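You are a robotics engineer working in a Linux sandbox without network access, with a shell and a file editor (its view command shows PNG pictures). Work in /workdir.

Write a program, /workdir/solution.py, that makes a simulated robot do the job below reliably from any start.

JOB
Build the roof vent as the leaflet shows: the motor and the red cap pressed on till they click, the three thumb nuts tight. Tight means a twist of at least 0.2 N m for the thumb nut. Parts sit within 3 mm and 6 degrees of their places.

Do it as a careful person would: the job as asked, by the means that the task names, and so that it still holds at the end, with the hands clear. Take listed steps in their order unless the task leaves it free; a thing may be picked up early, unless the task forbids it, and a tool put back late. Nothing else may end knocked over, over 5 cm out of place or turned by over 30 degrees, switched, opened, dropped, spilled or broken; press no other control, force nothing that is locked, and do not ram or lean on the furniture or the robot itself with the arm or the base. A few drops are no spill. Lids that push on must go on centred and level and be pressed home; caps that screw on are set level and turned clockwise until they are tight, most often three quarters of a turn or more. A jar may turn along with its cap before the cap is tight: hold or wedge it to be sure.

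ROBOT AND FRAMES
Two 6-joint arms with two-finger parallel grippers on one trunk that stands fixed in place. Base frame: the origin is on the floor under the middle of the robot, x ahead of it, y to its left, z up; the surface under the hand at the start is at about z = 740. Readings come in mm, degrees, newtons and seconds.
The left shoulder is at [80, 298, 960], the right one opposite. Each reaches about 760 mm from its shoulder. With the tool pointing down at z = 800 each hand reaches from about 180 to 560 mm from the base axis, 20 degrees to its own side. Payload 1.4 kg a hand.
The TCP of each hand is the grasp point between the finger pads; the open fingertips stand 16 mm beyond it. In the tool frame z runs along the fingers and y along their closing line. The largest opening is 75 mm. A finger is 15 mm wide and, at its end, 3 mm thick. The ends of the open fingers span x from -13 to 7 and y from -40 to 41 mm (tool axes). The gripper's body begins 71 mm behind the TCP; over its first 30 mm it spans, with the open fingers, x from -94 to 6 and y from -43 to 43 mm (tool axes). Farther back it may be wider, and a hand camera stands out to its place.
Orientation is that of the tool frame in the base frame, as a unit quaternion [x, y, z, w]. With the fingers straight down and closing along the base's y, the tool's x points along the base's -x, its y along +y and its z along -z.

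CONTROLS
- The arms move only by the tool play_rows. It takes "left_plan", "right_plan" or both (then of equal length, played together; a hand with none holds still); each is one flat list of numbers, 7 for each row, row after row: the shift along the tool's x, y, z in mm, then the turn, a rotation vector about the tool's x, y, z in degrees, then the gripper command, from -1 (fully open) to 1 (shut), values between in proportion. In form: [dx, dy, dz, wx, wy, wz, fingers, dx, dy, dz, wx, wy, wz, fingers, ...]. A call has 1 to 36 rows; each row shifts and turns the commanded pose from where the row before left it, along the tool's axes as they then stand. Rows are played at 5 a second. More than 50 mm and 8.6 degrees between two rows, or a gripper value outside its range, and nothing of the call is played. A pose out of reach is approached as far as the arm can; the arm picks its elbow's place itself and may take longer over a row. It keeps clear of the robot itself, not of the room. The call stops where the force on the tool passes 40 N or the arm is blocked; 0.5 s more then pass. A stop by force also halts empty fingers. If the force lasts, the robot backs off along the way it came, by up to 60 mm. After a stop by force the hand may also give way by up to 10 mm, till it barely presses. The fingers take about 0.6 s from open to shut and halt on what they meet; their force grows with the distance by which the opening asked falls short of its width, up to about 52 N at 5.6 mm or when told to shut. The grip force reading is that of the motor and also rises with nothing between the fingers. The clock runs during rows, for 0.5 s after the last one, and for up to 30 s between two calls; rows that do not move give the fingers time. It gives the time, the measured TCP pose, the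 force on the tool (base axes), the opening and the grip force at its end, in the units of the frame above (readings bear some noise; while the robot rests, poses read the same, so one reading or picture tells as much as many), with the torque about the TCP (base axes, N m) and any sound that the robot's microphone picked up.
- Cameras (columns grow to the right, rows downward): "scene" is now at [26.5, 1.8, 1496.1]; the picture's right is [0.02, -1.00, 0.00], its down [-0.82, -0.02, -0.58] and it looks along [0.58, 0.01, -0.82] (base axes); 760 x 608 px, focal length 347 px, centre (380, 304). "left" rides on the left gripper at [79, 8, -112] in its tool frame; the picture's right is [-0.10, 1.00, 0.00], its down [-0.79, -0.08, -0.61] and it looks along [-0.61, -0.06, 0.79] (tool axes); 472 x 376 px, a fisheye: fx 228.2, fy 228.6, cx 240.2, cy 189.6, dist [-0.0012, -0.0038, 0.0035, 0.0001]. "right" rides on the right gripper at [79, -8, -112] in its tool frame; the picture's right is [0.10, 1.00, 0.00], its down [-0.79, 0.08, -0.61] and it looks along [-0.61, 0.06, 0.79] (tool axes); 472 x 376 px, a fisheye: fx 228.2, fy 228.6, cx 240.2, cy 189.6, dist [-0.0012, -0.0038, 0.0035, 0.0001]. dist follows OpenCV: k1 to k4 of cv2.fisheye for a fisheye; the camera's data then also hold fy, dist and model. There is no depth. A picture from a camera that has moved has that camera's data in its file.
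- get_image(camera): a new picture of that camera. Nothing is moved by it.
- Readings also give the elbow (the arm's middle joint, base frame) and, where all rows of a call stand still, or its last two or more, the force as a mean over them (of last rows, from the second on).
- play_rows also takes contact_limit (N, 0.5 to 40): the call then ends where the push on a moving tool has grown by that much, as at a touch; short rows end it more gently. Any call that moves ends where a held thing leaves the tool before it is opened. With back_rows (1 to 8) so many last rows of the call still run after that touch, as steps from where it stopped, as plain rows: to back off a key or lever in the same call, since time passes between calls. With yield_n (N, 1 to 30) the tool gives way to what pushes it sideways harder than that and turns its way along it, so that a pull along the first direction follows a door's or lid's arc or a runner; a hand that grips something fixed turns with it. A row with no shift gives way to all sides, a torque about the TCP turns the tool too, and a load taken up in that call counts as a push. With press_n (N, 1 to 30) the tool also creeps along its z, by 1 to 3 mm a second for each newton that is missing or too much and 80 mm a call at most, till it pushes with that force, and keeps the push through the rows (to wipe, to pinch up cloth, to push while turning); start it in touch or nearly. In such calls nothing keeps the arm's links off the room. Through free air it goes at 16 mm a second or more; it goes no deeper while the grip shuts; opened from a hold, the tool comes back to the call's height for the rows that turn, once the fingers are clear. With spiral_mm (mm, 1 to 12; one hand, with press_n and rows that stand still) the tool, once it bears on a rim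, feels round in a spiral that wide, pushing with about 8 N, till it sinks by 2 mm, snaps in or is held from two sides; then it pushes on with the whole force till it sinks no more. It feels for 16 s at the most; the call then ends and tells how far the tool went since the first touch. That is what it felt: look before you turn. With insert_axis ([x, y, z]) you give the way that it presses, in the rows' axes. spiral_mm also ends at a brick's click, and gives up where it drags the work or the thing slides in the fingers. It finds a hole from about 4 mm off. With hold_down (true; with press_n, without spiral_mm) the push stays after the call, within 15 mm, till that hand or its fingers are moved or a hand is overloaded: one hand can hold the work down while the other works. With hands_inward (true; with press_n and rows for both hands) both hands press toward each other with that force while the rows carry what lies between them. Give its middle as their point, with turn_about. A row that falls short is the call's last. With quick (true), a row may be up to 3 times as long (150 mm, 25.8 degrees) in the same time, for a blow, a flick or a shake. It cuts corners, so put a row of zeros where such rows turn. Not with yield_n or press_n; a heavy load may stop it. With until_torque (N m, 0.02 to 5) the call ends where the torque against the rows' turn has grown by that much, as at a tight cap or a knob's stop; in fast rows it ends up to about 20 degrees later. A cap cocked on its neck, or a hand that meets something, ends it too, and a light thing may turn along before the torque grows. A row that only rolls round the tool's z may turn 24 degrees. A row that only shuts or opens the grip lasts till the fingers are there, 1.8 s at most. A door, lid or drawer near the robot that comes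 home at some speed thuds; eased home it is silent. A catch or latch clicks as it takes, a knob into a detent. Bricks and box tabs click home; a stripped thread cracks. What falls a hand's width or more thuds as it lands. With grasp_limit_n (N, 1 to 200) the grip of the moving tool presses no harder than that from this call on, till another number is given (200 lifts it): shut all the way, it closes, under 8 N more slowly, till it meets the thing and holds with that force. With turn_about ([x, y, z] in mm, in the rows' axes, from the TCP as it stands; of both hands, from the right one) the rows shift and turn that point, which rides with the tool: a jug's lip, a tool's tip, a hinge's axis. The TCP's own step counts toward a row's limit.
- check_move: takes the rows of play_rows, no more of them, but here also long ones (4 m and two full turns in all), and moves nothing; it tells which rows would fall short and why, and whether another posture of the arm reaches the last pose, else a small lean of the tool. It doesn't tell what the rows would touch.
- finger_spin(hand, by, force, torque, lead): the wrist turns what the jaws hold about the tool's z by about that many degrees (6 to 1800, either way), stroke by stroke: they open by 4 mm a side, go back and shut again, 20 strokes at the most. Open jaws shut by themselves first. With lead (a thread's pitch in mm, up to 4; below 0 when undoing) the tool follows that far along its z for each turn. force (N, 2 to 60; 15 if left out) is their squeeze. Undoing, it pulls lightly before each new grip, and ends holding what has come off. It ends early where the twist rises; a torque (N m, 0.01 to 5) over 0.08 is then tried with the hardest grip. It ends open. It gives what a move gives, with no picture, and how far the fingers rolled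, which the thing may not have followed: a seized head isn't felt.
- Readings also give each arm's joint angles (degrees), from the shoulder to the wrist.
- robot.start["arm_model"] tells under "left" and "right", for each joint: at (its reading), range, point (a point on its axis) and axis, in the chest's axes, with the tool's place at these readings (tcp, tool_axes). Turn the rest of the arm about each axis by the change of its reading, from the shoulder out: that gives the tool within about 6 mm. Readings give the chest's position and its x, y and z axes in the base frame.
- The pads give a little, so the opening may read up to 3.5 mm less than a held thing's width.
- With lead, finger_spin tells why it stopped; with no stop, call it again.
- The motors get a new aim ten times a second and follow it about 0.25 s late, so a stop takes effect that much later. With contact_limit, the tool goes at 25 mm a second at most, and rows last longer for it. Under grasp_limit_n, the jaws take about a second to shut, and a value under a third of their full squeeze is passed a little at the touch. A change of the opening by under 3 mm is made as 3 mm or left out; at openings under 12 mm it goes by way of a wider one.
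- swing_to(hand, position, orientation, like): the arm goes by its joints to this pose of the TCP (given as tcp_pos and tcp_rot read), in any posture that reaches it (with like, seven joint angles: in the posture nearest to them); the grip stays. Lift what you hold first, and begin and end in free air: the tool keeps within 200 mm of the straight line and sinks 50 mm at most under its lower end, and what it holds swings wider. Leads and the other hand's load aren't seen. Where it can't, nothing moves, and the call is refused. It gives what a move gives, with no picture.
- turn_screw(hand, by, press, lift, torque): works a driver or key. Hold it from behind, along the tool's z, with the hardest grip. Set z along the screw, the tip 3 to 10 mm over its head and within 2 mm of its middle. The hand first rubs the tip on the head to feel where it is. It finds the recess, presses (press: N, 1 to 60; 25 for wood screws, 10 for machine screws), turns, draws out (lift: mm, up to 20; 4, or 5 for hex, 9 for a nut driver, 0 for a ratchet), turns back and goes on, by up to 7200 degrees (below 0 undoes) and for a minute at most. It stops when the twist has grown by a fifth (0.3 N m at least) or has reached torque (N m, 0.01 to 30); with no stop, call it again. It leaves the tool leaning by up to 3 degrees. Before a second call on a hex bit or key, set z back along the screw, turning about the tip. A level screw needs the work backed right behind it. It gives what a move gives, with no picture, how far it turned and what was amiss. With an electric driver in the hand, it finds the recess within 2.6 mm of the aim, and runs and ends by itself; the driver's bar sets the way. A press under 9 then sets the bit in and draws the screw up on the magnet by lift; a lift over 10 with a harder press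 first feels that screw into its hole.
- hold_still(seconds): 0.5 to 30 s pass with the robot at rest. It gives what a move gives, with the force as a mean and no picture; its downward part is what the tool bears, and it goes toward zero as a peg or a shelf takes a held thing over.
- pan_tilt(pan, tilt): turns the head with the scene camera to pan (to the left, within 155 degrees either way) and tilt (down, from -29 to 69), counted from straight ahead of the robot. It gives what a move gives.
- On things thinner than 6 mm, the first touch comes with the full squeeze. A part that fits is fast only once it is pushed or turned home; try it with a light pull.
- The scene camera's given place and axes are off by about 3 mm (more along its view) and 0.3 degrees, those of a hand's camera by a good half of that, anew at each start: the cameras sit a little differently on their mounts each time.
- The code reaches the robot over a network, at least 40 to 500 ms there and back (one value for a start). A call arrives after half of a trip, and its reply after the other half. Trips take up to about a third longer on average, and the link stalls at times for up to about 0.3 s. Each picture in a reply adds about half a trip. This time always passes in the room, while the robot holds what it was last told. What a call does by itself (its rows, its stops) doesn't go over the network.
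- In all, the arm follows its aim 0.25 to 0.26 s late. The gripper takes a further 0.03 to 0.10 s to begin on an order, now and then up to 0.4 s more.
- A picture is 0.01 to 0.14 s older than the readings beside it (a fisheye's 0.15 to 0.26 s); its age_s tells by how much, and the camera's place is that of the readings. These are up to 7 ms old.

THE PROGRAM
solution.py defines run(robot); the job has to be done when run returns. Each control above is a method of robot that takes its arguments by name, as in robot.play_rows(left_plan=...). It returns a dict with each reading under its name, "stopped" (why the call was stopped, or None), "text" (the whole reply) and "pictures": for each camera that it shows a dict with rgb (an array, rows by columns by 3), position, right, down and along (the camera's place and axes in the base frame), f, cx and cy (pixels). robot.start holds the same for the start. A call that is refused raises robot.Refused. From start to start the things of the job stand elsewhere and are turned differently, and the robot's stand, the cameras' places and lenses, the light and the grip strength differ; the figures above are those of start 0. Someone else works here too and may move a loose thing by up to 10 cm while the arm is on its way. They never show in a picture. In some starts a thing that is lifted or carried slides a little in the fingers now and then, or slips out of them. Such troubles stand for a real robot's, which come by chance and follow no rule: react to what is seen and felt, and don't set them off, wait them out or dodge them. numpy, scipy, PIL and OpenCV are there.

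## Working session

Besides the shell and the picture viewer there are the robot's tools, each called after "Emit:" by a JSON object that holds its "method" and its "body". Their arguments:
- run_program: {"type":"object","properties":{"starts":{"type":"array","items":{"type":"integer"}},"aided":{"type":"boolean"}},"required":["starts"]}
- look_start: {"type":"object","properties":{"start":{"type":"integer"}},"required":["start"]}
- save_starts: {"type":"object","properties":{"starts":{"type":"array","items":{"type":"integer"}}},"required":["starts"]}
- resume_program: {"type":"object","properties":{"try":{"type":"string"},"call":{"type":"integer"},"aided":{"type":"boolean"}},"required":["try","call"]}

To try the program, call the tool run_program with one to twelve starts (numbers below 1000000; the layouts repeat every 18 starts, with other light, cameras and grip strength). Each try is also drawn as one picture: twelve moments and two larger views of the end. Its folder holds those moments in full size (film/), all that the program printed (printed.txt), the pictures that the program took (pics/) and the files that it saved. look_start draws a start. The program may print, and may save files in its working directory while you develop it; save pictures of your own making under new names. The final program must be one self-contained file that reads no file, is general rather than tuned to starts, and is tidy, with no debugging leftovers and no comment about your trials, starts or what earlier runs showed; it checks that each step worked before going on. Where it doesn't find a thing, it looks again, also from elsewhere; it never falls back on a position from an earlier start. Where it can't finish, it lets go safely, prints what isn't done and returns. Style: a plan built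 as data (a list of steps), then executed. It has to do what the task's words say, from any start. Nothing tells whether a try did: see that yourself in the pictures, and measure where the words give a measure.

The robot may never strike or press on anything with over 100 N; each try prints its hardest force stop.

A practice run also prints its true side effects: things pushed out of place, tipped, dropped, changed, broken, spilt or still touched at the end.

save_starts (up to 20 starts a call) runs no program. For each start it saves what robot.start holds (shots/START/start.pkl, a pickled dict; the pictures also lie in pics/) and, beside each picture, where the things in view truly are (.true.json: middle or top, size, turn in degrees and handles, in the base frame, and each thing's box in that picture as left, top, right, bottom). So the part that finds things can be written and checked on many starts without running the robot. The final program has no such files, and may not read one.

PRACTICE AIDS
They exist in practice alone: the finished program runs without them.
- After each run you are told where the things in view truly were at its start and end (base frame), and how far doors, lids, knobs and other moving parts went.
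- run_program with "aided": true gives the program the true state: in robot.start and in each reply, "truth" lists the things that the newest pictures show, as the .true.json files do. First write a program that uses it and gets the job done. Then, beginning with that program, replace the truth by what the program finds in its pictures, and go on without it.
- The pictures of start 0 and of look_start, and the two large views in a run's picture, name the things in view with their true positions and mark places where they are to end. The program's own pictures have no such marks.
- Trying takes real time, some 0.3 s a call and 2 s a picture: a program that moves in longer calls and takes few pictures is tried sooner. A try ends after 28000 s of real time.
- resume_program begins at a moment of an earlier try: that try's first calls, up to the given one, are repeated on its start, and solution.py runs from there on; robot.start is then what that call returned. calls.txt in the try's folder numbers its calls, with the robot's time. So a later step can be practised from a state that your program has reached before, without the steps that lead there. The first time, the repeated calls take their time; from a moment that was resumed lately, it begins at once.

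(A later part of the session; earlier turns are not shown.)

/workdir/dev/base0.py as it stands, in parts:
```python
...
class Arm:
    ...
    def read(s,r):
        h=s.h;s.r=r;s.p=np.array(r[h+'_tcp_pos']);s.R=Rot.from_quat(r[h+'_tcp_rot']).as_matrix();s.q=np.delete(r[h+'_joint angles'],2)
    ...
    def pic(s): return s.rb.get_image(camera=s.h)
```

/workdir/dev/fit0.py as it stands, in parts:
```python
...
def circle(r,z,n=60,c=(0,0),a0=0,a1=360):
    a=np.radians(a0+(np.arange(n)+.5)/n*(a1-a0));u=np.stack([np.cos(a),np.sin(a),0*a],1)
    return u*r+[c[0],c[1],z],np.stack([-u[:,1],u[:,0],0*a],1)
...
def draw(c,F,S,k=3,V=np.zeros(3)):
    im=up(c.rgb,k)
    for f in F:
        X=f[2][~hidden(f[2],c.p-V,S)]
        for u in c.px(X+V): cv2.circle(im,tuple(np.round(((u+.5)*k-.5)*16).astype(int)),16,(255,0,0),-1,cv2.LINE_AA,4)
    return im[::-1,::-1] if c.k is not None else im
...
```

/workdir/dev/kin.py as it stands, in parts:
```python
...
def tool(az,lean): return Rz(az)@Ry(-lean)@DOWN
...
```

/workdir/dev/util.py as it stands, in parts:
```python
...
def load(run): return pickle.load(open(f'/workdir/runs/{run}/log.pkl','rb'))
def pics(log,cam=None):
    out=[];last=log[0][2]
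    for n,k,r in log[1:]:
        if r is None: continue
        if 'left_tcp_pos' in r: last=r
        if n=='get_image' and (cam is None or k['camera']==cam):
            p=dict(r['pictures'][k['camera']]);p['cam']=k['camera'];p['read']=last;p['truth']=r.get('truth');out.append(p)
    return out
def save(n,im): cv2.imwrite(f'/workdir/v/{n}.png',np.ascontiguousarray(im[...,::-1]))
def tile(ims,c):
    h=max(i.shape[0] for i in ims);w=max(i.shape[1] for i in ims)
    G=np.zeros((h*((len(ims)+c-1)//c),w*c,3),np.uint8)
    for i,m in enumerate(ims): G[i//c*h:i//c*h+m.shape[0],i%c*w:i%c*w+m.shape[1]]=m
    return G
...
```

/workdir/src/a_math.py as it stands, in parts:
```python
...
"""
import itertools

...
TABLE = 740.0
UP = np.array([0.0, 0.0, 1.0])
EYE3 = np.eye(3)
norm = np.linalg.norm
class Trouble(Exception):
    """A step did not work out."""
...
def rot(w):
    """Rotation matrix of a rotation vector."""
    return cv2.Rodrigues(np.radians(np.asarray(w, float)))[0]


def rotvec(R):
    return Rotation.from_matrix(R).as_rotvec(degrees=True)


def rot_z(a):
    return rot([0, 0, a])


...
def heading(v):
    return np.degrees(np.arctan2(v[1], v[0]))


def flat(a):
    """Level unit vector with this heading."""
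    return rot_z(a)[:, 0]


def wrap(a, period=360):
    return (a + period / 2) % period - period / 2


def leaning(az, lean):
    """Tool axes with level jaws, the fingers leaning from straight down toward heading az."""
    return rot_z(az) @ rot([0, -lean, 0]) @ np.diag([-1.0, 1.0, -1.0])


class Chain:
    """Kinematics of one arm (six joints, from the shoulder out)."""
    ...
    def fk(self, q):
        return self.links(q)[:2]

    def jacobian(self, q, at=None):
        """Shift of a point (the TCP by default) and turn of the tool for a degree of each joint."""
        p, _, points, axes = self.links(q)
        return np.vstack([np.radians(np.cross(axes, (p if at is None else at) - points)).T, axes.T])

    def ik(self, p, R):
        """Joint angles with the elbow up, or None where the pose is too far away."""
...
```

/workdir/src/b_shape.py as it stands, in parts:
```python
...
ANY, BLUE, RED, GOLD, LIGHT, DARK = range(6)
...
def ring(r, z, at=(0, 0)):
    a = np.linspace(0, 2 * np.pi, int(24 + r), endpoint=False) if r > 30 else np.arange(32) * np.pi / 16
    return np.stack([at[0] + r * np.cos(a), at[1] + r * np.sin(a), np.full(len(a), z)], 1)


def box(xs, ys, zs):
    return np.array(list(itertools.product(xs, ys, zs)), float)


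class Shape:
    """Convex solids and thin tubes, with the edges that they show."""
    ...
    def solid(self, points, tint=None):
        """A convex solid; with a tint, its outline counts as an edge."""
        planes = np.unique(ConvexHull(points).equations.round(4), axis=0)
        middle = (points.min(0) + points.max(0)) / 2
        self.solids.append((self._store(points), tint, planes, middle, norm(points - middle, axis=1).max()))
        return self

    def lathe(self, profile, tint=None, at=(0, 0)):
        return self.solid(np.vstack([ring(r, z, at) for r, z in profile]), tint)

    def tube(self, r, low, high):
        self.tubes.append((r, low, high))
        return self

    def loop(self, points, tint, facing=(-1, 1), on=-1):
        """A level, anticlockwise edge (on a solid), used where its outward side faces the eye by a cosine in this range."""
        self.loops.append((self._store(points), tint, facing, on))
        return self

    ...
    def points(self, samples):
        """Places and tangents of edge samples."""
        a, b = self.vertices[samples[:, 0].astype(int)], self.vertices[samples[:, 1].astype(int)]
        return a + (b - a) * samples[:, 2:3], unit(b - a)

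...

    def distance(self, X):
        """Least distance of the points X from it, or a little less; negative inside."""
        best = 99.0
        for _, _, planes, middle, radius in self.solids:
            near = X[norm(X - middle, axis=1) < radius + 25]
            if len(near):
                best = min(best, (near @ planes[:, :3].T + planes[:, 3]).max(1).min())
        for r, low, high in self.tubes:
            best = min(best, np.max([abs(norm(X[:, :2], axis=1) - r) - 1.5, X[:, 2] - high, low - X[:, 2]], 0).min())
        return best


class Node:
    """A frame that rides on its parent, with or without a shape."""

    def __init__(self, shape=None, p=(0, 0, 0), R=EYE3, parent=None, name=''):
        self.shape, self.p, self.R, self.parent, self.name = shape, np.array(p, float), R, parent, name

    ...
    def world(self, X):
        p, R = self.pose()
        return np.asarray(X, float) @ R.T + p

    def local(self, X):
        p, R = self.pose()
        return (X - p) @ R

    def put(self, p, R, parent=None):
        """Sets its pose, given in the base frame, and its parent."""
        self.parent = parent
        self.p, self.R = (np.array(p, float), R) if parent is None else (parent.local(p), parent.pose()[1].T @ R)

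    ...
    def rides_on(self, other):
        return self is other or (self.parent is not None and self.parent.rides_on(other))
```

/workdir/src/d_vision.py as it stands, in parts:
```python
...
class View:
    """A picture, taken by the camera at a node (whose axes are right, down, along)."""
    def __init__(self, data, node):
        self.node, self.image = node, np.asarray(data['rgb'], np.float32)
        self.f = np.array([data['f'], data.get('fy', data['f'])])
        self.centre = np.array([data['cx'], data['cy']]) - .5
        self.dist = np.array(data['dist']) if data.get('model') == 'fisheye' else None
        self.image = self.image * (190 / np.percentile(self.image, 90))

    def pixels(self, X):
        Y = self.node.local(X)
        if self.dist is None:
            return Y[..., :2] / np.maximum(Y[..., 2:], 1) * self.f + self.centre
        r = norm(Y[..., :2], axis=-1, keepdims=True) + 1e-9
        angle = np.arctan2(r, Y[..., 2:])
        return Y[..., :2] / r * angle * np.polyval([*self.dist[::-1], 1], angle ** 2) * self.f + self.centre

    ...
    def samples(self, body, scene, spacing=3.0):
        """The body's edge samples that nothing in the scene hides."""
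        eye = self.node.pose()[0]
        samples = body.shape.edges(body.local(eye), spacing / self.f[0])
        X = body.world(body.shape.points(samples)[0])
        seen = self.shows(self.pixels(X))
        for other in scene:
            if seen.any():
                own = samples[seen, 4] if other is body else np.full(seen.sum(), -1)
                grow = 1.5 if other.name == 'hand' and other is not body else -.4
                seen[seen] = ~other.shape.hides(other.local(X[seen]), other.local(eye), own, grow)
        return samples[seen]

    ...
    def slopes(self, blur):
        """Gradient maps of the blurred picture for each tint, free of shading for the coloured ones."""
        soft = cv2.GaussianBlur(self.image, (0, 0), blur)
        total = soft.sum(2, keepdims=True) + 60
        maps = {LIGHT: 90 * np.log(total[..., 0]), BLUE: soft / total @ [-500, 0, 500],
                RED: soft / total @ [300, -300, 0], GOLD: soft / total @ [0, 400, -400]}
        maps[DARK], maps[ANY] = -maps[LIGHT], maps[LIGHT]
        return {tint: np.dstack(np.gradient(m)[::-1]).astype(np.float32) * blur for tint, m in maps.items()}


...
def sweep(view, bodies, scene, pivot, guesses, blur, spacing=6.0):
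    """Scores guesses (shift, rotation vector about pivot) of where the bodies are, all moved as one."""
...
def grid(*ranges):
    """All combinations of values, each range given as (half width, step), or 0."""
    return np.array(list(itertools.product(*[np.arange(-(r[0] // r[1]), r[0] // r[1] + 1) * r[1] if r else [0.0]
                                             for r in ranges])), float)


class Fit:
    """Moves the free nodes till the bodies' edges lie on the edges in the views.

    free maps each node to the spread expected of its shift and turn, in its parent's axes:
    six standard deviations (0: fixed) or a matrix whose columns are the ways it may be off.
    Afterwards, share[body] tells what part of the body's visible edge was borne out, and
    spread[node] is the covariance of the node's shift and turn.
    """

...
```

```bash
cd /workdir && cat dev/e4.py; head -c 2500 runs/007_start3/printed.txt; head -12 runs/007_start3/calls.txt | cut -c1-200; python - <<'E'
exec(open('/workdir/dev/shapes0.py').read())
L=load('005_start0')
for n,k,r in L[1:8]:
    if n=='play_rows': print({a:b for a,b in r.items() if a!='truth'});break
print(L[0][2].keys())
E
```

```text
def run(robot):
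    rb=Log(robot);L,R=Arm(rb,'left'),Arm(rb,'right')
    R.jgo([260,-400,1000],tool(-10,0))
    L.jgo([450,100,950],tool(-20,30))
    L.jgo([545,20,910],tool(-20,42))
    amp=np.array([.7,2,-1.7,2,1.3,1.2])
    L.play([L.K.fk(L.q)])
    for shape in ([1,0],[-.4,1,-.4,0]):
        for sg in (1,-1):
            for a in (1,1.1,1.2,1.3,1.4,1.5,1.6,1.7,1.8,1.9,2,2.1):
                q=L.q.copy();p=L.p.copy()
                if len(shape)>2: a*=1.1
                try: L.play([L.K.fk(q+amp*a*sg*s) for s in shape],quick=True)
                except Exception as e: print(e);break
                print(shape,round(a*sg,2),L.q-q,L.p-p)
    # repeated approach from above
    q1=L.K.ik(np.array([545,20,895.]),tool(-20,42));back=np.array([1.5,-4.5,4,4,3,3])
    for i in range(8):
        d=np.array([.1,.1,-.1,.1,.1,.1])*max(0,i-2)
        L.play([L.K.fk(q1+d+back*s) for s in (.5,1,1,1,.75,.5,.25,0,0)])
        print(i,L.q-q1-d,L.p-L.cp)
    rb.save()
[1, 0] 1 [0. 0. 0. 0. 0. 0.] [-0.2 -0.3  0.1]
[1, 0] 1.1 [0.  0.  0.  0.1 0.  0. ] [ 0.3  0.8 -0.1]
[1, 0] 1.2 [ 0.   0.1 -0.2  0.2  0.   0.1] [-0.1 -0.4  0.1]
[1, 0] 1.3 [ 0.1  0.  -0.1  0.2  0.   0.1] [-0.9 -0.1 -0.7]
[1, 0] 1.4 [0.1 0.  0.1 0.  0.1 0.1] [-0.6 -1.2  0.1]
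[1, 0] 1.5 [ 0.   0.1 -0.1  0.2  0.   0.2] [-0.6  0.3 -1.2]
[1, 0] 1.6 [ 0.1  0.3 -0.1  0.   0.3  0.2] [ 0.  -0.5 -2.2]
[1, 0] 1.7 [ 0.1  0.5 -0.3  0.4  0.2  0.3] [-0.4 -0.6 -2.9]
[1, 0] 1.8 [ 0.2  0.7 -0.4  0.4  0.3  0.3] [-0.9 -0.3 -4.4]
[1, 0] 1.9 [ 0.3  0.7 -0.6  0.6  0.5  0.4] [-1.1 -1.7 -3.4]
[1, 0] 2 [ 0.1  0.5 -0.4  0.6  0.4  0.3] [-1.1  0.3 -3.6]
[1, 0] 2.1 [ 0.   0.8 -0.8  0.9  0.3  0.3] [-0.1  1.  -3.8]
[1, 0] -1 [0.  0.  0.2 0.  0.  0. ] [-0.9  0.5 -1. ]
[1, 0] -1.1 [ 0.   0.   0.3 -0.1 -0.1 -0.2] [-0.8  0.9 -2.1]
[1, 0] -1.2 [ 0.1  0.  -0.1  0.   0.1  0. ] [-0.4 -1.   0.2]
[1, 0] -1.3 [0.1 0.  0.1 0.  0.  0. ] [-0.5 -0.9  0. ]
[1, 0] -1.4 [ 0.   0.   0.6 -0.3 -0.1  0. ] [-1.4  0.9 -2.6]
[1, 0] -1.5 [ 0.  -0.1  0.4 -0.3  0.   0. ] [-1.   0.3 -2.4]
[1, 0] -1.6 [ 0.   0.   1.1 -0.6 -0.1 -0.1] [-2.7  1.6 -4.8]
[1, 0] -1.7 [ 0.  -0.2  1.4 -0.8 -0.2 -0.3] [-3.   1.7 -5.2]
[1, 0] -1.8 [ 0.  -0.4  1.  -0.4 -0.2 -0.2] [-2.6  1.5 -2.1]
[1, 0] -1.9 [-0.1 -0.3  0.9 -0.6 -0.3 -0.3] [-1.3  1.2 -1.6]
[1, 0] -2 [ 0.   0.   0.1 -0.2 -0.2 -0.4] [-0.3 -1.   0. ]
[1, 0] -2.1 [ 0.1 -0.4  1.  -0.6 -0.2 -0.2] [-2.5  0.3 -1.6]
[-0.4, 1, -0.4, 0] 1.1 [ 0.1  0.   0.1 -0.1  0.   0. ] [-0.3 -0.3  0. ]
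[-0.4, 1, -0.4, 0] 1.21 [0. 0. 0. 0. 0. 0.] [-0.1  0.  -0.1]
[-0.4, 1, -0.4, 0] 1.32 [-0.1  0.   0.   0.   0.   0. ] [0.1 0.4 0. ]
[-0.4, 1, -0.4, 0] 1.43 [0.  0.  0.  0.1 0.  0. ] [ 0.3  0.7 -0.2]
[-0.4, 1, -0.4, 0] 1.54 [0.  0.  0.1 0.  0.1 0.1] [-0.3 -0.3 -0.1]
[-0.4, 1, -0.4, 0] 1.65 [0.  0.  0.  0.  0.1 0. ] [-0.2  0.3  0. ]
[-0.4, 1, -0.4, 0] 1.76 [ 0.1  0.  -0.1  0.1  0.2  0.2] [-0.6 -0.2 -0.9]
[-0.4, 1, -0.4, 0] 1.87 [0.2 0.  0.3 0.1 0.3 0.2] [-1.7 -0.2 -1.4]
[-0.4, 1, -0.4, 0] 1.98 [ 0.   0.2 -0.1  0.3  0.1  0.3] [-0.5  1.2 -1.2]
[-0.4, 1, -0.4, 0] 2.09 [ 0.   0.5 -0.3  0.3  0.3  0.2] [-0.5  0.4 -3.1]
[-0.4, 1, -0.4, 0] 2.2 [ 0.1  0.1 -0.1  0.3  0.3  0.1] [-1.   0.2 -0.7]
[-0.4, 1, -0.4, 0] 2.31 [ 0.1  0.4 -0.5  0.8  0.3  0.3] [-0.7  0.7 -1.6]
[-0.4, 1, -0.4, 0] -1.1 [0.1 0.  0.1 0.  0.1 0. ] [-0.7 -0.1 -0.6]
[-0.4, 1, -0.4, 0] -1.21 [0. 0. 0. 0. 0. 0.] [-0.2 -0.5  0. ]
[-0.4, 1, -0.4, 0] -1.32 [0.1 0.  0.  0.  0.  0. ] [-0.4 -0.1 -0.1]
[-0.4, 1, -0.4, 0] -1.43 [-0.1  0.   0.4 -0.1  0.   0. ] [-11 3.6 s play_rows
2 5.8 s play_rows
3 7.7 s play_rows
4 8.5 s play_rows
5 9.5 s play_rows
6 10.6 s play_rows
7 11.6 s play_rows
8 12.6 s play_rows
9 13.6 s play_rows
10 14.6 s play_rows
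11 15.7 s play_rows
12 16.7 s play_rows
{'stopped': None, 'text': "t: 3.9\nleft_tcp_pos: [287.4, 272.0, 1006.3]\nleft_tcp_rot: [0.003, 1.0, -0.009, 0.008]\nleft_contact_force: [0.3, 0.3, -0.3]\nleft_mean force: [0.13, 0.08, 0.09]\nleft_torque: [0.01, 0.01, 0.01]\nleft_finger_gap: 75.0\nleft_grip_force: 0.2\nleft_joint angles: [5.3, -0.5, 0.0, 99.0, 80.6, 89.1, 5.1]\nleft_elbow: [78.1, 298.0, 1224.1]\nright_tcp_pos: [259.4, -400.9, 1000.2]\nright_tcp_rot: [0.092, 0.996, -0.004, -0.012]\nright_contact_force: [2.9, -0.7, 1.8]\nright_mean force: [2.72, -0.37, 1.18]\nright_torque: [0.0, 0.04, -0.04]\nright_finger_gap: 75.0\nright_grip_force: 0.0\nright_joint angles: [-23.6, -0.3, 0.0, 100.5, 80.9, 90.9, -13.1]\nright_elbow: [77.1, -307.0, 1223.9]\nright joints allow a turn about the tool's z of: [140.0, -110.0]\nchest position: [0.2, -0.0, 960.1]\nchest axes: [[1.0, 0.0, 0.0], [0.0, 1.0, 0.0], [0.0, 0.0, 1.0]]\nhead pan, tilt: [1.4, 54.6]", 't': 3.9, 'left_tcp_pos': [287.4, 272.0, 1006.3], 'left_tcp_rot': [0.003, 1.0, -0.009, 0.008], 'left_contact_force': [0.3, 0.3, -0.3], 'left_mean force': [0.13, 0.08, 0.09], 'left_torque': [0.01, 0.01, 0.01], 'left_finger_gap': 75.0, 'left_grip_force': 0.2, 'left_joint angles': [5.3, -0.5, 0.0, 99.0, 80.6, 89.1, 5.1], 'left_elbow': [78.1, 298.0, 1224.1], 'right_tcp_pos': [259.4, -400.9, 1000.2], 'right_tcp_rot': [0.092, 0.996, -0.004, -0.012], 'right_contact_force': [2.9, -0.7, 1.8], 'right_mean force': [2.72, -0.37, 1.18], 'right_torque': [0.0, 0.04, -0.04], 'right_finger_gap': 75.0, 'right_grip_force': 0.0, 'right_joint angles': [-23.6, -0.3, 0.0, 100.5, 80.9, 90.9, -13.1], 'right_elbow': [77.1, -307.0, 1223.9], "right joints allow a turn about the tool's z of": [140.0, -110.0], 'chest position': [0.2, -0.0, 960.1], 'chest axes': [[1.0,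 0.0, 0.0], [0.0, 1.0, 0.0], [0.0, 0.0, 1.0]], 'head pan, tilt': [1.4, 54.6], 'pictures': {}}
dict_keys(['stopped', 'text', 't', 'left_tcp_pos', 'left_tcp_rot', 'left_contact_force', 'left_torque', 'left_finger_gap', 'left_grip_force', 'left_joint angles', 'left_elbow', 'right_tcp_pos', 'right_tcp_rot', 'right_contact_force', 'right_torque', 'right_finger_gap', 'right_grip_force', 'right_joint angles', 'right_elbow', 'chest position', 'chest axes', 'head pan, tilt', 'truth', 'pictures', 'arm_model'])
```

```bash
cd /workdir && python - <<'E'
s=open('src/b_shape.py').read()
s=s.replace('''    def distance(self, X):''','''    def cloud(self, spacing):
        """Points all over its solids' faces."""
        out = []
        for index, *_ in self.solids:
            for corners in self.vertices[index][ConvexHull(self.vertices[index]).simplices]:
                n = int(norm(corners - np.roll(corners, 1, 0), axis=1).max() / spacing) + 1
                out.extend(np.array([i, j, n - i - j]) / n @ corners for i in range(n + 1) for j in range(n + 1 - i))
        out = np.array(out)
        return out[np.unique((out / spacing * 1.5).round(), axis=0, return_index=True)[1]]

    def distance(self, X):''')
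open('src/b_shape.py','w').write(s)
s=open('src/d_vision.py').read()
s=s.replace("self.node, self.image = node, np.asarray(data['rgb'], np.float32)","self.node, self.image, self.gradients = node, np.asarray(data['rgb'], np.float32), {}")
s=s.replace('''        soft = cv2.GaussianBlur(self.image, (0, 0), blur)
        total = soft.sum(2, keepdims=True) + 60
        maps = {LIGHT: 90 * np.log(total[..., 0]), BLUE: soft / total @ [-500, 0, 500],
                RED: soft / total @ [300, -300, 0], GOLD: soft / total @ [0, 400, -400]}
        maps[DARK], maps[ANY] = -maps[LIGHT], maps[LIGHT]
        return {tint: np.dstack(np.gradient(m)[::-1]).astype(np.float32) * blur for tint, m in maps.items()}
''','''        if blur not in self.gradients:
            soft = cv2.GaussianBlur(self.image, (0, 0), blur)
            total = soft.sum(2, keepdims=True) + 60
            maps = {LIGHT: 90 * np.log(total[..., 0]), BLUE: soft / total @ [-500, 0, 500],
                    RED: soft / total @ [300, -300, 0], GOLD: soft / total @ [0, 400, -400]}
            maps[DARK], maps[ANY] = -maps[LIGHT], maps[LIGHT]
            self.gradients[blur] = {tint: np.dstack(np.gradient(m)[::-1]).astype(np.float32) * blur for tint, m in maps.items()}
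        return self.gradients[blur]
''')
s=s.replace("other.name == 'hand' and other is not body","other.kind is None and other is not body")
s=s.replace('''class Fit:''','''def axes_of(picture):
    """The camera's right, down and along, as the columns of a true rotation."""
    u, _, v = np.linalg.svd(np.array([picture['right'], picture['down'], picture['along']], float).T)
    return u @ v


class Fit:''')
open('src/d_vision.py','w').write(s)
s=open('src/b_shape.py').read()
s=s.replace("parent=None, name=''):\n        self.shape, self.p, self.R, self.parent, self.name = shape, np.array(p, float), R, parent, name","parent=None, kind=None):\n        self.shape, self.p, self.R, self.parent, self.kind = shape, np.array(p, float), R, parent, kind")
open('src/b_shape.py','w').write(s)
E
cat > src/c_parts.py <<'E'
# ---------------------------------------------------------------- the kit and the hand

FLANGE, STUD_TOP, HOLDER_TOP = 54.6, 116.8, 32.0
STUDS = [77.1 * flat(a) for a in (0, 120, 240)]


def vent_shape():
    """The given base: plinth, flange, collar, motor holder and studs. Its x points to the far stud."""
    vent = Shape().loop(box((-106.4, 106.4), (-106.4, 106.4), (51.2,))[[0, 2, 3, 1]], BLUE)
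    vent.loop(ring(99, FLANGE), LIGHT, (-1, -.4)).loop(ring(99, FLANGE), LIGHT, (0, 1)).loop(ring(54.7, 65.2), DARK)
    vent.loop(ring(21.4, HOLDER_TOP), LIGHT, (-1, .3)).loop(ring(15.8, HOLDER_TOP), DARK)
    vent.tube(55.7, 0, 64.9).tube(57.7, 40, 64.7).tube(98, 40, 54).tube(17, 0, 31.5).tube(20.3, 0, 31.5)
    for k in range(4):
        vent.solid(box((70, 105.4), (-105.4, 105.4), (0, 50.9)) @ rot_z(90 * k))
    for stud in STUDS:
        vent.lathe([(2.7, FLANGE), (2.7, STUD_TOP - .8), (1.9, STUD_TOP)], ANY, stud[:2])
    return vent


def motor_shape():
    return (Shape().lathe([(15, 0), (15, 44.1), (13.5, 45.6)], ANY).lathe([(6.2, 44.6), (6.2, 46.4)], GOLD)
            .lathe([(2.5, 45.4), (2.5, 81.7), (1.7, 82.5)], ANY))


def wheel_shape():
    wheel = Shape().lathe([(14.8, 0), (14.8, 22.8)], BLUE).loop(ring(14.8, 22.8), LIGHT, (0, 1)).loop(ring(2.8, 22.8), DARK)
    blade = np.vstack([box((14,), (-4.5, 4.5), (-.7, .7)), box((48.2,), (-15.3, 15.3), (-.7, .7))]) @ rot([-22.8, 0, 0]) + 5.8 * UP
    for k in range(7):
        wheel.solid(blade @ rot_z(k * 360 / 7), BLUE)
    return wheel


def cap_shape():
    return Shape().lathe([(8.6, 0), (8.6, 13.7), (6.7, 15.6)], RED)


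def screen_shape():
    screen = Shape().loop(ring(61.8, 47.5), DARK, (-1, -.2)).loop(ring(61.8, 0), DARK, (.25, 1))
    return screen.loop(ring(59, 0), LIGHT, (-1, -.3)).loop(ring(59, 47.5), LIGHT, (.3, 1)).tube(60.5, 0, 47.5)


def sleeve_shape():
    return Shape().lathe([(6.7, 0), (6.7, 48.7)], ANY).loop(ring(3.1, 48.7), DARK)


def dome_shape():
    dome = Shape().lathe([(105, 0), (105, 4.3), (95.9, 22.4), (77, 23.7), (25, 32)], BLUE)
    dome.lathe([(16.1, 31), (16.1, 53.8), (14.6, 55.3)], ANY)
    for stud in STUDS:
        dome.loop(ring(3.2, 23.7, stud[:2]), DARK, on=0)
    return dome


def nut_shape():
    return Shape().lathe([(13, 4.5), (13, 13.1), (12.3, 13.8)], GOLD).lathe([(7.4, 0), (7.4, 5.5)], GOLD).loop(ring(2.9, 13.8), DARK)


@dataclass(eq=False)
class Kind:
    """A kind of thing. Its frame has its origin in the middle of its foot and z along its axis."""
    name: str
    shape: Shape
    radius: float
    height: float
    period: float = 0       # the turn after which it looks the same again (0: it is round)
    width: float = 0        # between the jaws
    grip: float = 0         # height of the TCP over its foot
    ahead: float = 0        # how far the pinched spot lies ahead of the TCP
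    aside: float = 0        # how far its axis lies beside the jaws
    squeeze: float = 30     # N


VENT = Kind('vent base', vent_shape(), 150, STUD_TOP, 360)
BOARD = Kind('parts board', Shape().solid(box((-102.7, 102.7), (-51.5, 51.5), (2, 12.1)), ANY), 115, 12, 180)
MOTOR = Kind('motor', motor_shape(), 15, 82.5, width=30, grip=44, ahead=2, squeeze=50)
WHEEL = Kind('fan wheel', wheel_shape(), 50, 23, 360 / 7, width=29.6, grip=27, ahead=4)
CAP = Kind('red cap', cap_shape(), 8.6, 15.6, width=17.2, grip=18.5, ahead=4)
SCREEN = Kind('fly screen', screen_shape(), 62, 47.5, width=3, grip=42, aside=60.4)
SLEEVE = Kind('sleeve', sleeve_shape(), 6.7, 48.7, width=13.4, grip=44)
DOME = Kind('dome', dome_shape(), 105, 55.3, 120, width=32.2, grip=52, ahead=2, squeeze=45)
NUT = Kind('thumb nut', nut_shape(), 13, 13.8, width=26, grip=17.5, ahead=5)

# What the parts board holds, and where on it.
ON_BOARD = {'motor': (MOTOR, (-77, 24, 4)), 'cap': (CAP, (-77, -32, 12)),
            **{f'sleeve {k}': (SLEEVE, (75 - 50 * k, 28, 12)) for k in range(3)},
            **{f'nut {k}': (NUT, (75 - 50 * k, -28, 12)) for k in range(3)}}
ON_TABLE = {'wheel': WHEEL, 'screen': SCREEN, 'dome': DOME}


def finger_shape(side):
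    tip = [(6, 0, 16), (-2, 0, 16), (6, 2.6, 16), (-2, 2.6, 16), (6, 0, -30), (-42, 0, -30), (6, 13, -30), (-42, 5, -30)]
    root = [(7.5, -1, -25), (-40, -1, -25), (7.5, 16, -25), (-40, 8, -25), *box((7.5, -94), (-1, 28), (-70,))]
    return Shape().solid(np.array(tip) * [1, side, 1], DARK).solid(np.array(root) * [1, side, 1])


FINGERS = {side: finger_shape(side) for side in (1, -1)}
PALM = Shape().solid(box((-94, 6), (-43, 43), (-101, -68))).solid(box((-74, -14), (-30, 30), (-220, -100)))
FINGER_POINTS = {side: shape.cloud(6) for side, shape in FINGERS.items()}
BODY_POINTS = np.vstack([PALM.cloud(12), Shape().solid(box((74, 103), (-22, 22), (-138, -108))).cloud(8),
                         Shape().solid(box((-14, 80), (-14, 14), (-160, -128))).cloud(10)])


def hand_points(gap):
    """Points all over a hand and its camera, in the tool's axes."""
    return np.vstack([BODY_POINTS] + [points + [0, side * gap / 2, 0] for side, points in FINGER_POINTS.items()])


E
sed -i 's/^import itertools$/import itertools\nfrom dataclasses import dataclass/' src/a_math.py
cat > src/e_arm.py <<'E'
# ---------------------------------------------------------------- arms

class Arm:
    """One arm: its readings, its calibration, its hand and camera, and its moves.

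    Joint angles q are always as read; poses are the true ones, as far as the calibration knows.
    """
    # Spread of the calibration's terms: joint offsets, sag, gearing, slack, then shifts of shoulder and tool.
    SLACK = np.array([.12, .1, .12, .15, .25, .25])
    SPREAD = np.r_[.4, [1.7] * 5, 1, 1, 1, [.15] * 6, SLACK, 7, 7, 7, 1, 1, 1]
    PULSE_GAIN = .5
    PULSE_NOISE = np.array([.07, .12, .14, .12, .08, .08])

    def __init__(self, robot, name):
        self.robot, self.name, self.side = robot, name, 1 if name == 'left' else -1
        self.chain = Chain(self.side)
        self.terms, self.covariance = np.zeros(len(self.SPREAD)), np.diag(self.SPREAD ** 2)
        self.lead = np.array([.4, 1.6, 1.45, 1.5, 1.0, 1.0])
        self.threshold = np.array([[.9, 2.8, 1.7, 2.4, 1.8, 1.5], [.9, 3.2, 2.0, 2.2, 1.8, 1.5]])
        self.hand = Node(PALM)
        self.fingers = [Node(shape, parent=self.hand) for shape in FINGERS.values()]
        self.q, self.opening, self.held = None, 75.0, None
        self.read(robot.start)
        self.aim = p, R = self.chain.fk(self.q)
        picture = robot.start['pictures'][name]
        self.camera = Node(None, (picture['position'] - p) @ R, R.T @ axes_of(picture), self.hand)

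    # ---- readings and calibration

    def read(self, reply):
        get = lambda key: np.array(reply[f'{self.name}_{key}'], float)
        q = self.chain.ik(get('tcp_pos'), Rotation.from_quat(get('tcp_rot')).as_matrix())
        coarse = np.delete(get('joint angles'), 2)
        q = q if q is not None and abs(q - coarse).max() < 1.5 else coarse
        if self.q is not None:
            keep = np.ones(len(self.terms))
            keep[15:21] = np.exp(-abs(q - self.q) / 4 - .02)
            self.terms = self.terms * keep
            self.covariance = self.covariance * np.outer(keep, keep) + np.diag((1 - keep ** 2) * self.SPREAD ** 2)
        self.q, self.gap, self.force, self.torque = q, float(get('finger_gap')), get('contact_force'), get('torque')
        self.hand.put(*self.pose(q))
        for finger, side in zip(self.fingers, FINGERS):
            finger.p = np.array([0, side * self.gap / 2, 0])

    def joint_errors(self, q):
        """What each of the calibration's joint terms adds to each joint's angle."""
        p, R = self.chain.fk(q)
        load = self.chain.jacobian(q, p - 110 * R[:, 2])[2] / [1, 7.5, 4.5, 1.5, 1, 1]
        return np.hstack([np.eye(6), np.diag(load)[:, 1:4], np.diag(q - [20, 40, 75, 40, 90, 0]) / 30, np.eye(6)])

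    def pose(self, q):
        p, R = self.chain.fk(q + self.joint_errors(q) @ self.terms[:21])
        return p + self.terms[21:24] + R @ self.terms[24:], R

    def solve(self, p, R):
        """Joint angles for a pose, or None."""
        q = true = self.chain.ik(p - self.terms[21:24] - R @ self.terms[24:], R)
        for _ in range(0 if true is None else 2):
            q = true - self.joint_errors(q) @ self.terms[:21]
        return q

    def room(self, p, R):
        return self.chain.room(self.solve(p, R))

    def sensitivity(self):
        errors = self.joint_errors(self.q)
        shifts = np.vstack([np.hstack([EYE3, self.hand.R]), np.zeros((3, 6))])
        return np.hstack([self.chain.jacobian(self.q + errors @ self.terms[:21]) @ errors, shifts])

    def doubt(self):
        """The ways in which the hand's pose may be off."""
        H = self.sensitivity()
        return np.linalg.cholesky(H @ self.covariance @ H.T)

    def learn(self, spread):
        """Updates the calibration (a Kalman filter) so that it gives the pose to which the hand was just fitted."""
        H = self.sensitivity()
        before = H @ self.covariance @ H.T
        gain = self.covariance @ H.T @ np.linalg.inv(before)
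        self.covariance = self.covariance + gain @ (spread - before) @ gain.T
        for _ in range(3):
            p, R = self.pose(self.q)
            self.terms = self.terms + gain @ np.r_[self.hand.p - p, rotvec(self.hand.R @ R.T)]

    def picture(self):
        return View(self.robot.get_image(camera=self.name)['pictures'][self.name], self.camera)

    # ---- moves

    def play(self, commands, openings=None, **options):
        """Commands these joint angles (and finger gaps), one row each, or more where a row would be too long."""
        rows, limit = [], 3 if options.get('quick') else 1
        for q, opening in zip(commands, [self.opening] * len(commands) if openings is None else openings):
            (p0, R0), (p1, R1) = self.aim, self.chain.fk(q)
            turn = rotvec(R0.T @ R1)
            n = int(max(norm(p1 - p0) / 48, norm(turn) / 8.4) / limit) + 1
            rows += [[*(p1 - p0) @ R0 @ rot(turn * k / n) / n, *turn / n, 1 - opening / 37.5] for k in range(n)]
            self.aim, self.opening = (p1, R1), opening
        for first in range(0, len(rows), 36):
            reply = self.robot.play_rows(**{f'{self.name}_plan': np.ravel(rows[first:first + 36]).tolist()}, **options)
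            self.read(reply)
            if reply['stopped']:
                self.aim = self.chain.fk(self.q)
                break
        return reply

    def course(self, waypoints, step):
        """Joint angles along the waypoints, at most step apart at the TCP, slowing down toward the end."""
        qs = np.array([self.q, *waypoints])
        lengths = [max(norm(move[:3]), 6 * norm(move[3:]), 4 * abs(b - a).max(), 1e-6)
                   for a, b in zip(qs, qs[1:]) for move in [self.chain.jacobian((a + b) / 2) @ (b - a)]]
        marks, left = np.r_[0, np.cumsum(lengths)], [0.0]
        while left[-1] < marks[-1]:
            left.append(left[-1] + min(step, 5 + .6 * left[-1], 10 + .5 * max(marks[-1] - left[-1], 0)))
        at = marks[-1] * (1 - np.array(left[::-1]) / left[-1])
        return np.stack([np.interp(at, marks, column) for column in qs.T], 1)

    def move(self, waypoints, step=40, opening=None, **options):
        """Goes through joint waypoints, each joint's command leading it by as much as its friction holds it back."""
        qs = self.course(waypoints, step)
        if len(qs) < 2:
            return None
        way = np.sign(np.diff(qs, axis=0)) * (np.ptp(qs, axis=0) > .25)
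        commands = [qs[0] + .8 * self.lead * way[0], *(qs[1:] + self.lead * way)]
        commands += [commands[-1], qs[-1]]
        reply = self.play(commands, None if opening is None else [opening] * len(commands), **options)
        if not reply['stopped']:
            short = (qs[-1] - self.q) * way[-1]
            telling = (abs(qs[-1] - qs[max(len(qs) - 5, 0)]) > 1.5) & (abs(short) < 1.2)
            self.lead = np.clip(self.lead + .3 * short * telling, .1, 3)
        return reply

    def line(self, p, R, start=None):
        """Joint waypoints along the straight line to a pose."""
        p0, R0 = start or self.hand.pose()
        turn = rotvec(R @ R0.T)
        n = int(max(norm(p - p0) / 20, norm(turn) / 6)) + 1
        qs = [self.solve(p0 + (p - p0) * k / n, rot(turn * k / n) @ R0) for k in range(1, n + 1)]
        if min(map(self.chain.room, qs)) < -1:
            raise Trouble(f'the {self.name} arm cannot reach there')
        return qs

    def go(self, p, R, step=15, **options):
        return self.move(self.line(p, R), step, **options)

    def pulse(self, change):
        """Jogs the joints by about so much: a short kick past their friction, then back to rest."""
        q, back = self.q, (change < 0).astype(int)
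        kick = np.sign(change) * self.threshold[back, range(6)] + change / self.PULSE_GAIN
        self.play([q + kick, q + change], quick=True)
        short = (q + change - self.q) * np.sign(change)
        self.threshold[back, range(6)] += np.clip(short, -.3, .3) * .7 + .06 * (short > .8 * abs(change)) * (change != 0)

    def trim(self, p, R, at=None, tolerance=1.0, weights=(1, 1, .6, .6, .6, .3), tries=8):
        """Jogs the hand to a pose, judged at a point that rides with it; tells whether it got within the tolerance."""
        at, weights = self.hand.local(self.hand.p if at is None else at), np.array(weights)
        for left in range(tries, -1, -1):
            point = self.hand.world(at)
            miss = weights * np.r_[p + R @ at - point, rotvec(R @ self.hand.R.T)]
            if norm(miss) < tolerance or not left:
                return norm(miss) < tolerance
            J = weights[:, None] * self.chain.jacobian(self.q, self.chain.fk(self.q)[0] + point - self.hand.p)
            plans = []
            for used in np.array(list(itertools.product((0, 1), repeat=6))[1:]):
                change = np.linalg.solve((J * used).T @ (J * used) + .3 * np.eye(6), (J * used).T @ miss)
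                noise = norm(J * used * (self.PULSE_NOISE + .15 * abs(change)))
                plans.append((np.hypot(norm(miss - J @ change), noise), change))
            change = min(plans, key=lambda plan: plan[0])[1]
            self.pulse(change / max(1, abs(change).max() / 1.5))

    def jaws(self, opening, squeeze=None, rows=3):
        """Opens or shuts the fingers, with the arm at ease."""
        limit = {} if squeeze is None else {'grasp_limit_n': squeeze}
        return self.play([self.q] * rows, [opening] * rows, **limit)


E
cat > src/f_bench.py <<'E'
# ---------------------------------------------------------------- what is known of the bench

LOOSE = (4, 4, 0, 0, 0, 3)
CRUISE = TABLE + 150


class Bench:
    """The things on the table and the two arms: finds, measures and gets about."""

    def __init__(self, robot):
        self.robot = robot
        self.left, self.right = self.arms = Arm(robot, 'left'), Arm(robot, 'right')
        self.vent, self.board = Node(VENT.shape, kind=VENT), Node(BOARD.shape, kind=BOARD)
        self.parts = {name: Node(kind.shape, at, parent=self.board, kind=kind) for name, (kind, at) in ON_BOARD.items()}
        self.parts |= {name: Node(kind.shape, kind=kind) for name, kind in ON_TABLE.items()}
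        self.head, self.head_error = Node(), Node()
        self.head_error.parent = self.head

    def things(self):
        return [self.vent, self.board, *self.parts.values()]

    def scene(self):
        return self.things() + [node for arm in self.arms for node in (arm.hand, *arm.fingers)]

    def riders(self, thing):
        return [other for other in self.things() if other.rides_on(thing)]

    def other(self, arm):
        return self.right if arm is self.left else self.left

    # ---- getting about

    def clearance(self, p, R, gap, ignore=()):
        """How far a hand at this pose keeps from the table and from the things."""
        X = hand_points(gap) @ R.T + p
        near = [thing for thing in self.things() if thing not in ignore and norm((thing.pose()[0] - p)[:2]) < thing.kind.radius + 220]
        return min([X[:, 2].min() - TABLE] + [thing.shape.distance(thing.local(X)) for thing in near])

    def aloft(self, arm, p, R):
        """Joint angles for a pose raised till the hand and its load pass over everything; it leans more if it must."""
        load = [] if arm.held is None else [arm.held.shape.vertices @ arm.held.R.T + arm.held.p]
        X = np.vstack([hand_points(75), *load])
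        for extra in range(0, 40, 3):
            turned = R @ rot([0, -extra, 0])
            q = arm.solve(np.r_[p[:2], max(p[2], CRUISE - (X @ turned[2]).min())], turned)
            if arm.chain.room(q) > 3:
                return q
        raise Trouble(f'the {arm.name} arm cannot reach there')

    def travel(self, arm, p, R, opening=None):
        """Takes a hand up, across and down to a pose."""
        goal = arm.solve(p, R)
        if arm.chain.room(goal) < 0:
            raise Trouble(f'the {arm.name} arm cannot reach there')
        if norm((p - arm.hand.p)[:2]) < 25 and norm(rotvec(R @ arm.hand.R.T)) < 12:
            return arm.go(p, R, 25, opening=opening)
        up, over = self.aloft(arm, *arm.hand.pose()), self.aloft(arm, p, R)
        return arm.move(arm.line(*arm.pose(up)) + [over] + arm.line(p, R, arm.pose(over)), opening=opening)

    def park(self, arm):
        self.travel(arm, np.array([240, 450 * arm.side, 1000]), leaning(20 * arm.side, 0))

    # ---- finding things with the head camera

    def overview(self, pan=5, tilt=52):
        self.robot.pan_tilt(pan=pan, tilt=tilt)
        picture = self.robot.get_image(camera='scene')['pictures']['scene']
        self.head.put(picture['position'], axes_of(picture))
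        return View(picture, self.head_error)

    def locate(self, view, thing, centres, yaws, known):
        """Sets the thing to its likeliest place within 80 mm of the centres, and tells how well that is borne out."""
        bodies, home, hits = self.riders(thing), thing.R, []
        guesses = grid((80, 11), (80, 11), 0, 0, 0, yaws)
        for thing.p in centres:
            scores = sweep(view, [thing], known + [thing], thing.p, guesses, 2.5, 8)
            hits += [(scores[k], thing.p + guesses[k, :3], guesses[k, 5]) for k in np.argsort(-scores)[:30]]
        spots = []
        for _, p, yaw in sorted(hits, key=lambda hit: -hit[0]):
            if len(spots) < 5 and all(norm(p - seen) > 25 or abs(yaw - turn) > 25 for seen, turn in spots):
                spots.append((p, yaw))
        guesses, results = grid((12, 3), (12, 3), 0, 0, 0, (9, 3) if yaws else 0), []
        for (thing.p, yaw), flip in itertools.product(spots, (0, 180) if thing is self.board else (0,)):
            thing.R = rot_z(yaw + flip) @ home
            scores = sweep(view, bodies, known + bodies, thing.p, guesses, 1.2, 3)
            results.append((scores.max(), thing.p + guesses[scores.argmax(), :3], rot(guesses[scores.argmax(), 3:]) @ thing.R))
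        score, thing.p, thing.R = max(results, key=lambda result: result[0])
        Fit([view], bodies, known + bodies, {thing: LOOSE}, (2, 1.5))
        return score

    def survey(self):
        """Finds everything on the table, and how the head camera sits."""
        view, known = self.overview(), []
        centres = grid((160, 160), (480, 160), 0) + [590, 0, TABLE]
        for thing in (self.vent, *(self.parts[name] for name in ON_TABLE), self.board):
            yaws = (20, 10) if thing is self.vent else (thing.kind.period / 2, 10) if thing.kind.period else 0
            score = self.locate(view, thing, centres, yaws, known)
            known += self.riders(thing)
            print(thing.kind.name, round(score, 2))
        free = {thing: LOOSE for thing in known if thing.parent is None}
        Fit([view], known, known, free | {self.head_error: (3, 3, 5, .3, .3, .3)}, (2, 1.5, 1.5))

    # ---- measuring with the hand cameras

    def measure(self, views, free=None, reaches=(6, 4, 2.5, 1.5, 1.5)):
        """Fits the hands that took these views, and the free things, to them."""
        arms = [arm for arm in self.arms if any(view.node is arm.camera for view in views)]
        free = {thing: LOOSE for thing in self.things() if thing.parent is None and thing is not self.vent} | (free or {})
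        origins = {arm.hand: arm.pose(arm.q) for arm in arms}
        fit = Fit(views, self.things(), self.scene(), free | {arm.hand: arm.doubt() for arm in arms}, reaches, origins)
        for arm in arms:
            arm.learn(fit.spread[arm.hand])
        return fit

    def calibrate(self, arm):
        """Learns where the camera sits on the hand, and where the hand truly is, from views of the vent."""
        views = []
        for az, lean, back, height in ((-30, 35, 70, 190), (-60, 50, 110, 165), (-5, 45, 60, 165)):
            az *= arm.side
            self.travel(arm, self.vent.p - back * flat(az) + height * UP, leaning(az, lean))
            views.append(arm.picture())
            if len(views) == 1:
                Fit(views, arm.fingers, [arm.hand, *arm.fingers], {arm.camera: (2, 2, 2, .15, .15, .15)}, (8, 6, 4, 3, 2, 1.5))
                for blur, reach, step in ((3.5, 8, 1), (2, 1.5, .5)):
                    eye, axes = arm.camera.pose()
                    guesses = grid(0, 0, 0, (reach, step), (reach, step), (min(reach, 6), 2 * step))
                    guesses[:, 3:] = guesses[:, 3:] @ axes.T
                    turn = rot(-guesses[sweep(views[0], self.things(), self.scene(), eye, guesses, blur, 9).argmax(), 3:])
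                    arm.hand.put(eye + turn @ (arm.hand.p - eye), turn @ arm.hand.R)
            fit = self.measure(views[-1:], reaches=(8, 6, 4, 3, 2, 1.5, 1.5))
            if fit.share[self.vent] < .5:
                raise Trouble(f'the {arm.name} camera does not find the vent')


E
cat > dev/lib.py <<'E'
import sys,glob,time;sys.path.insert(0,'/workdir/dev')
from util import *
for f in sorted(glob.glob('/workdir/src/*.py')): exec(compile(open(f).read(),f,'exec'))
np.set_printoptions(precision=2,suppress=True,linewidth=170)
exec(open('/workdir/dev/draw.py').read())
E
cat > dev/draw.py <<'E'
def overlay(view,bodies,scene,k=2):
    im=cv2.resize(np.clip(view.image,0,255).astype(np.uint8),None,fx=k,fy=k,interpolation=cv2.INTER_CUBIC)
    for b in bodies:
        sm=view.samples(b,scene,4)
        for u in view.pixels(b.world(b.shape.points(sm)[0])): cv2.circle(im,tuple(np.round(((u+.5)*k-.5)*16).astype(int)),12,(0,255,0),-1,cv2.LINE_AA,4)
    return np.ascontiguousarray(im[::-1,::-1]) if view.dist is not None else im
E
cat > dev/t6.py <<'E'
exec(open('/workdir/dev/lib.py').read())
class Fake:
    def __init__(s,L): s.start=L[0][2];s.pic=pics(L,'scene')[0]
    def pan_tilt(s,**k): pass
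    def get_image(s,camera): return {'pictures':{'scene':s.pic}}
ims=[]
for s in range(9):
    L=load(f'004_start{s}');B=Bench(Fake(L));t=time.time();B.survey();T=B.robot.pic['truth'];T=T['things'] if isinstance(T,dict) else T
    print(s,round(time.time()-t,1),'vent',B.vent.p[:2],heading(B.vent.R[:,0]).round(1),end=' ')
    for n,th in (('parts board',B.board),('fan wheel',B.parts['wheel']),('fly screen',B.parts['screen']),('vent dome',B.parts['dome'])):
        for t in T:
            if t['name']==n: print(n,(th.p-t['centre'])[:2].round(1),round(wrap(heading(th.R[:,0])-t['yaw']-(90 if 'dome' in n else 0),{'parts board':360}.get(n,th.kind.period or 1e-3))),end=' ')
    print()
E
python dev/t6.py | tr '\n' ' ' | sed 's/vent base/\nvent base/g'
```

```text
vent base 0.71 fan wheel 0.74 fly screen 0.95 dome 0.76 parts board 0.14 0 4.2 vent [584.46   7.73] -0.1 parts board [211.4 149.2] 96 fan wheel [6.2 7.7] 1 fly screen [ 8.  10.1] 0 vent dome [4.  8.3] 0  
vent base 0.67 fan wheel 0.64 fly screen 0.87 dome 0.62 parts board 0.07 1 3.5 vent [584.29  -0.06] -0.0 parts board [  84.7 -540.4] -9 fan wheel [ 4.9 -0.8] 2 fly screen [5.9 0.6] 0 vent dome [3.2 0.3] 0  
vent base 0.64 fan wheel 0.75 fly screen 0.95 dome 0.76 parts board 0.12 2 3.3 vent [578.92   1.57] -0.1 parts board [147.7  44.6] -177 fan wheel [0.7 1.8] 1 fly screen [1.1 2.8] 0 vent dome [-1.9  1.2] 0  
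vent base 0.68 fan wheel 0.65 fly screen 0.87 dome 0.63 parts board 0.11 3 2.8 vent [586.68  -3.35] -0.2 parts board [189.5  97.3] -174 fan wheel [ 7.9 -3.4] 2 fly screen [ 8.  -3.1] 0 vent dome [ 5.1 -3.4] 0  
vent base 0.7 fan wheel 0.76 fly screen 0.93 dome 0.28 parts board 0.23 4 3.1 vent [574.42  -5.49] -0.0 parts board [ 273.7 -286.6] -174 fan wheel [-5.5 -5.3] 1 fly screen [-5.7 -4.7] 0 vent dome [ 66.4 329.4] -20  
vent base 0.68 fan wheel 0.65 fly screen 0.89 dome 0.67 parts board 0.13 5 3.2 vent [577.26  -5.08] -0.5 parts board [372.5 166.9] -113 fan wheel [-1.3 -6.4] 1 fly screen [ 0.9 -5.8] 0 vent dome [-4.6 -4.5] 0  
vent base 0.62 fan wheel 0.67 fly screen 0.9 dome 0.65 parts board 0.12 6 3.3 vent [578.85   4.93] 0.2 fan wheel [-1.1  4.4] 2 fly screen [-1.   4.9] 0 vent dome [-0.9  5. ] 1  
vent base 0.73 fan wheel 0.72 fly screen 0.92 dome 0.73 parts board 0.16 7 4.1 vent [580.19   1.86] -0.2 parts board [333.8 155.1] -18 fan wheel [1.3 1.8] 2 fly screen [3.5 2.9] 0 vent dome [-2.1  2.3] -1  
vent base 0.74 fan wheel 0.7 fly screen 0.93 dome 0.72 parts board 0.12 8 3.5 vent [582.53  -2.23] 0.3 parts board [ 184.9 -285.9] 0 fan wheel [ 2.5 -1.9] 2 fly screen [ 1.9 -1.5] 0 vent dome [ 4.  -2.5] 0  
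```

```bash
cd /workdir && cat > dev/t7.py <<'E'
exec(open('/workdir/dev/lib.py').read())
save('a',tile([up(pics(load(f'004_start{s}'),'scene')[0]['rgb'][170:400,170:620],2) for s in (0,4,1,6)],2))
E
python dev/t7.py
```

```text
(no output)
```

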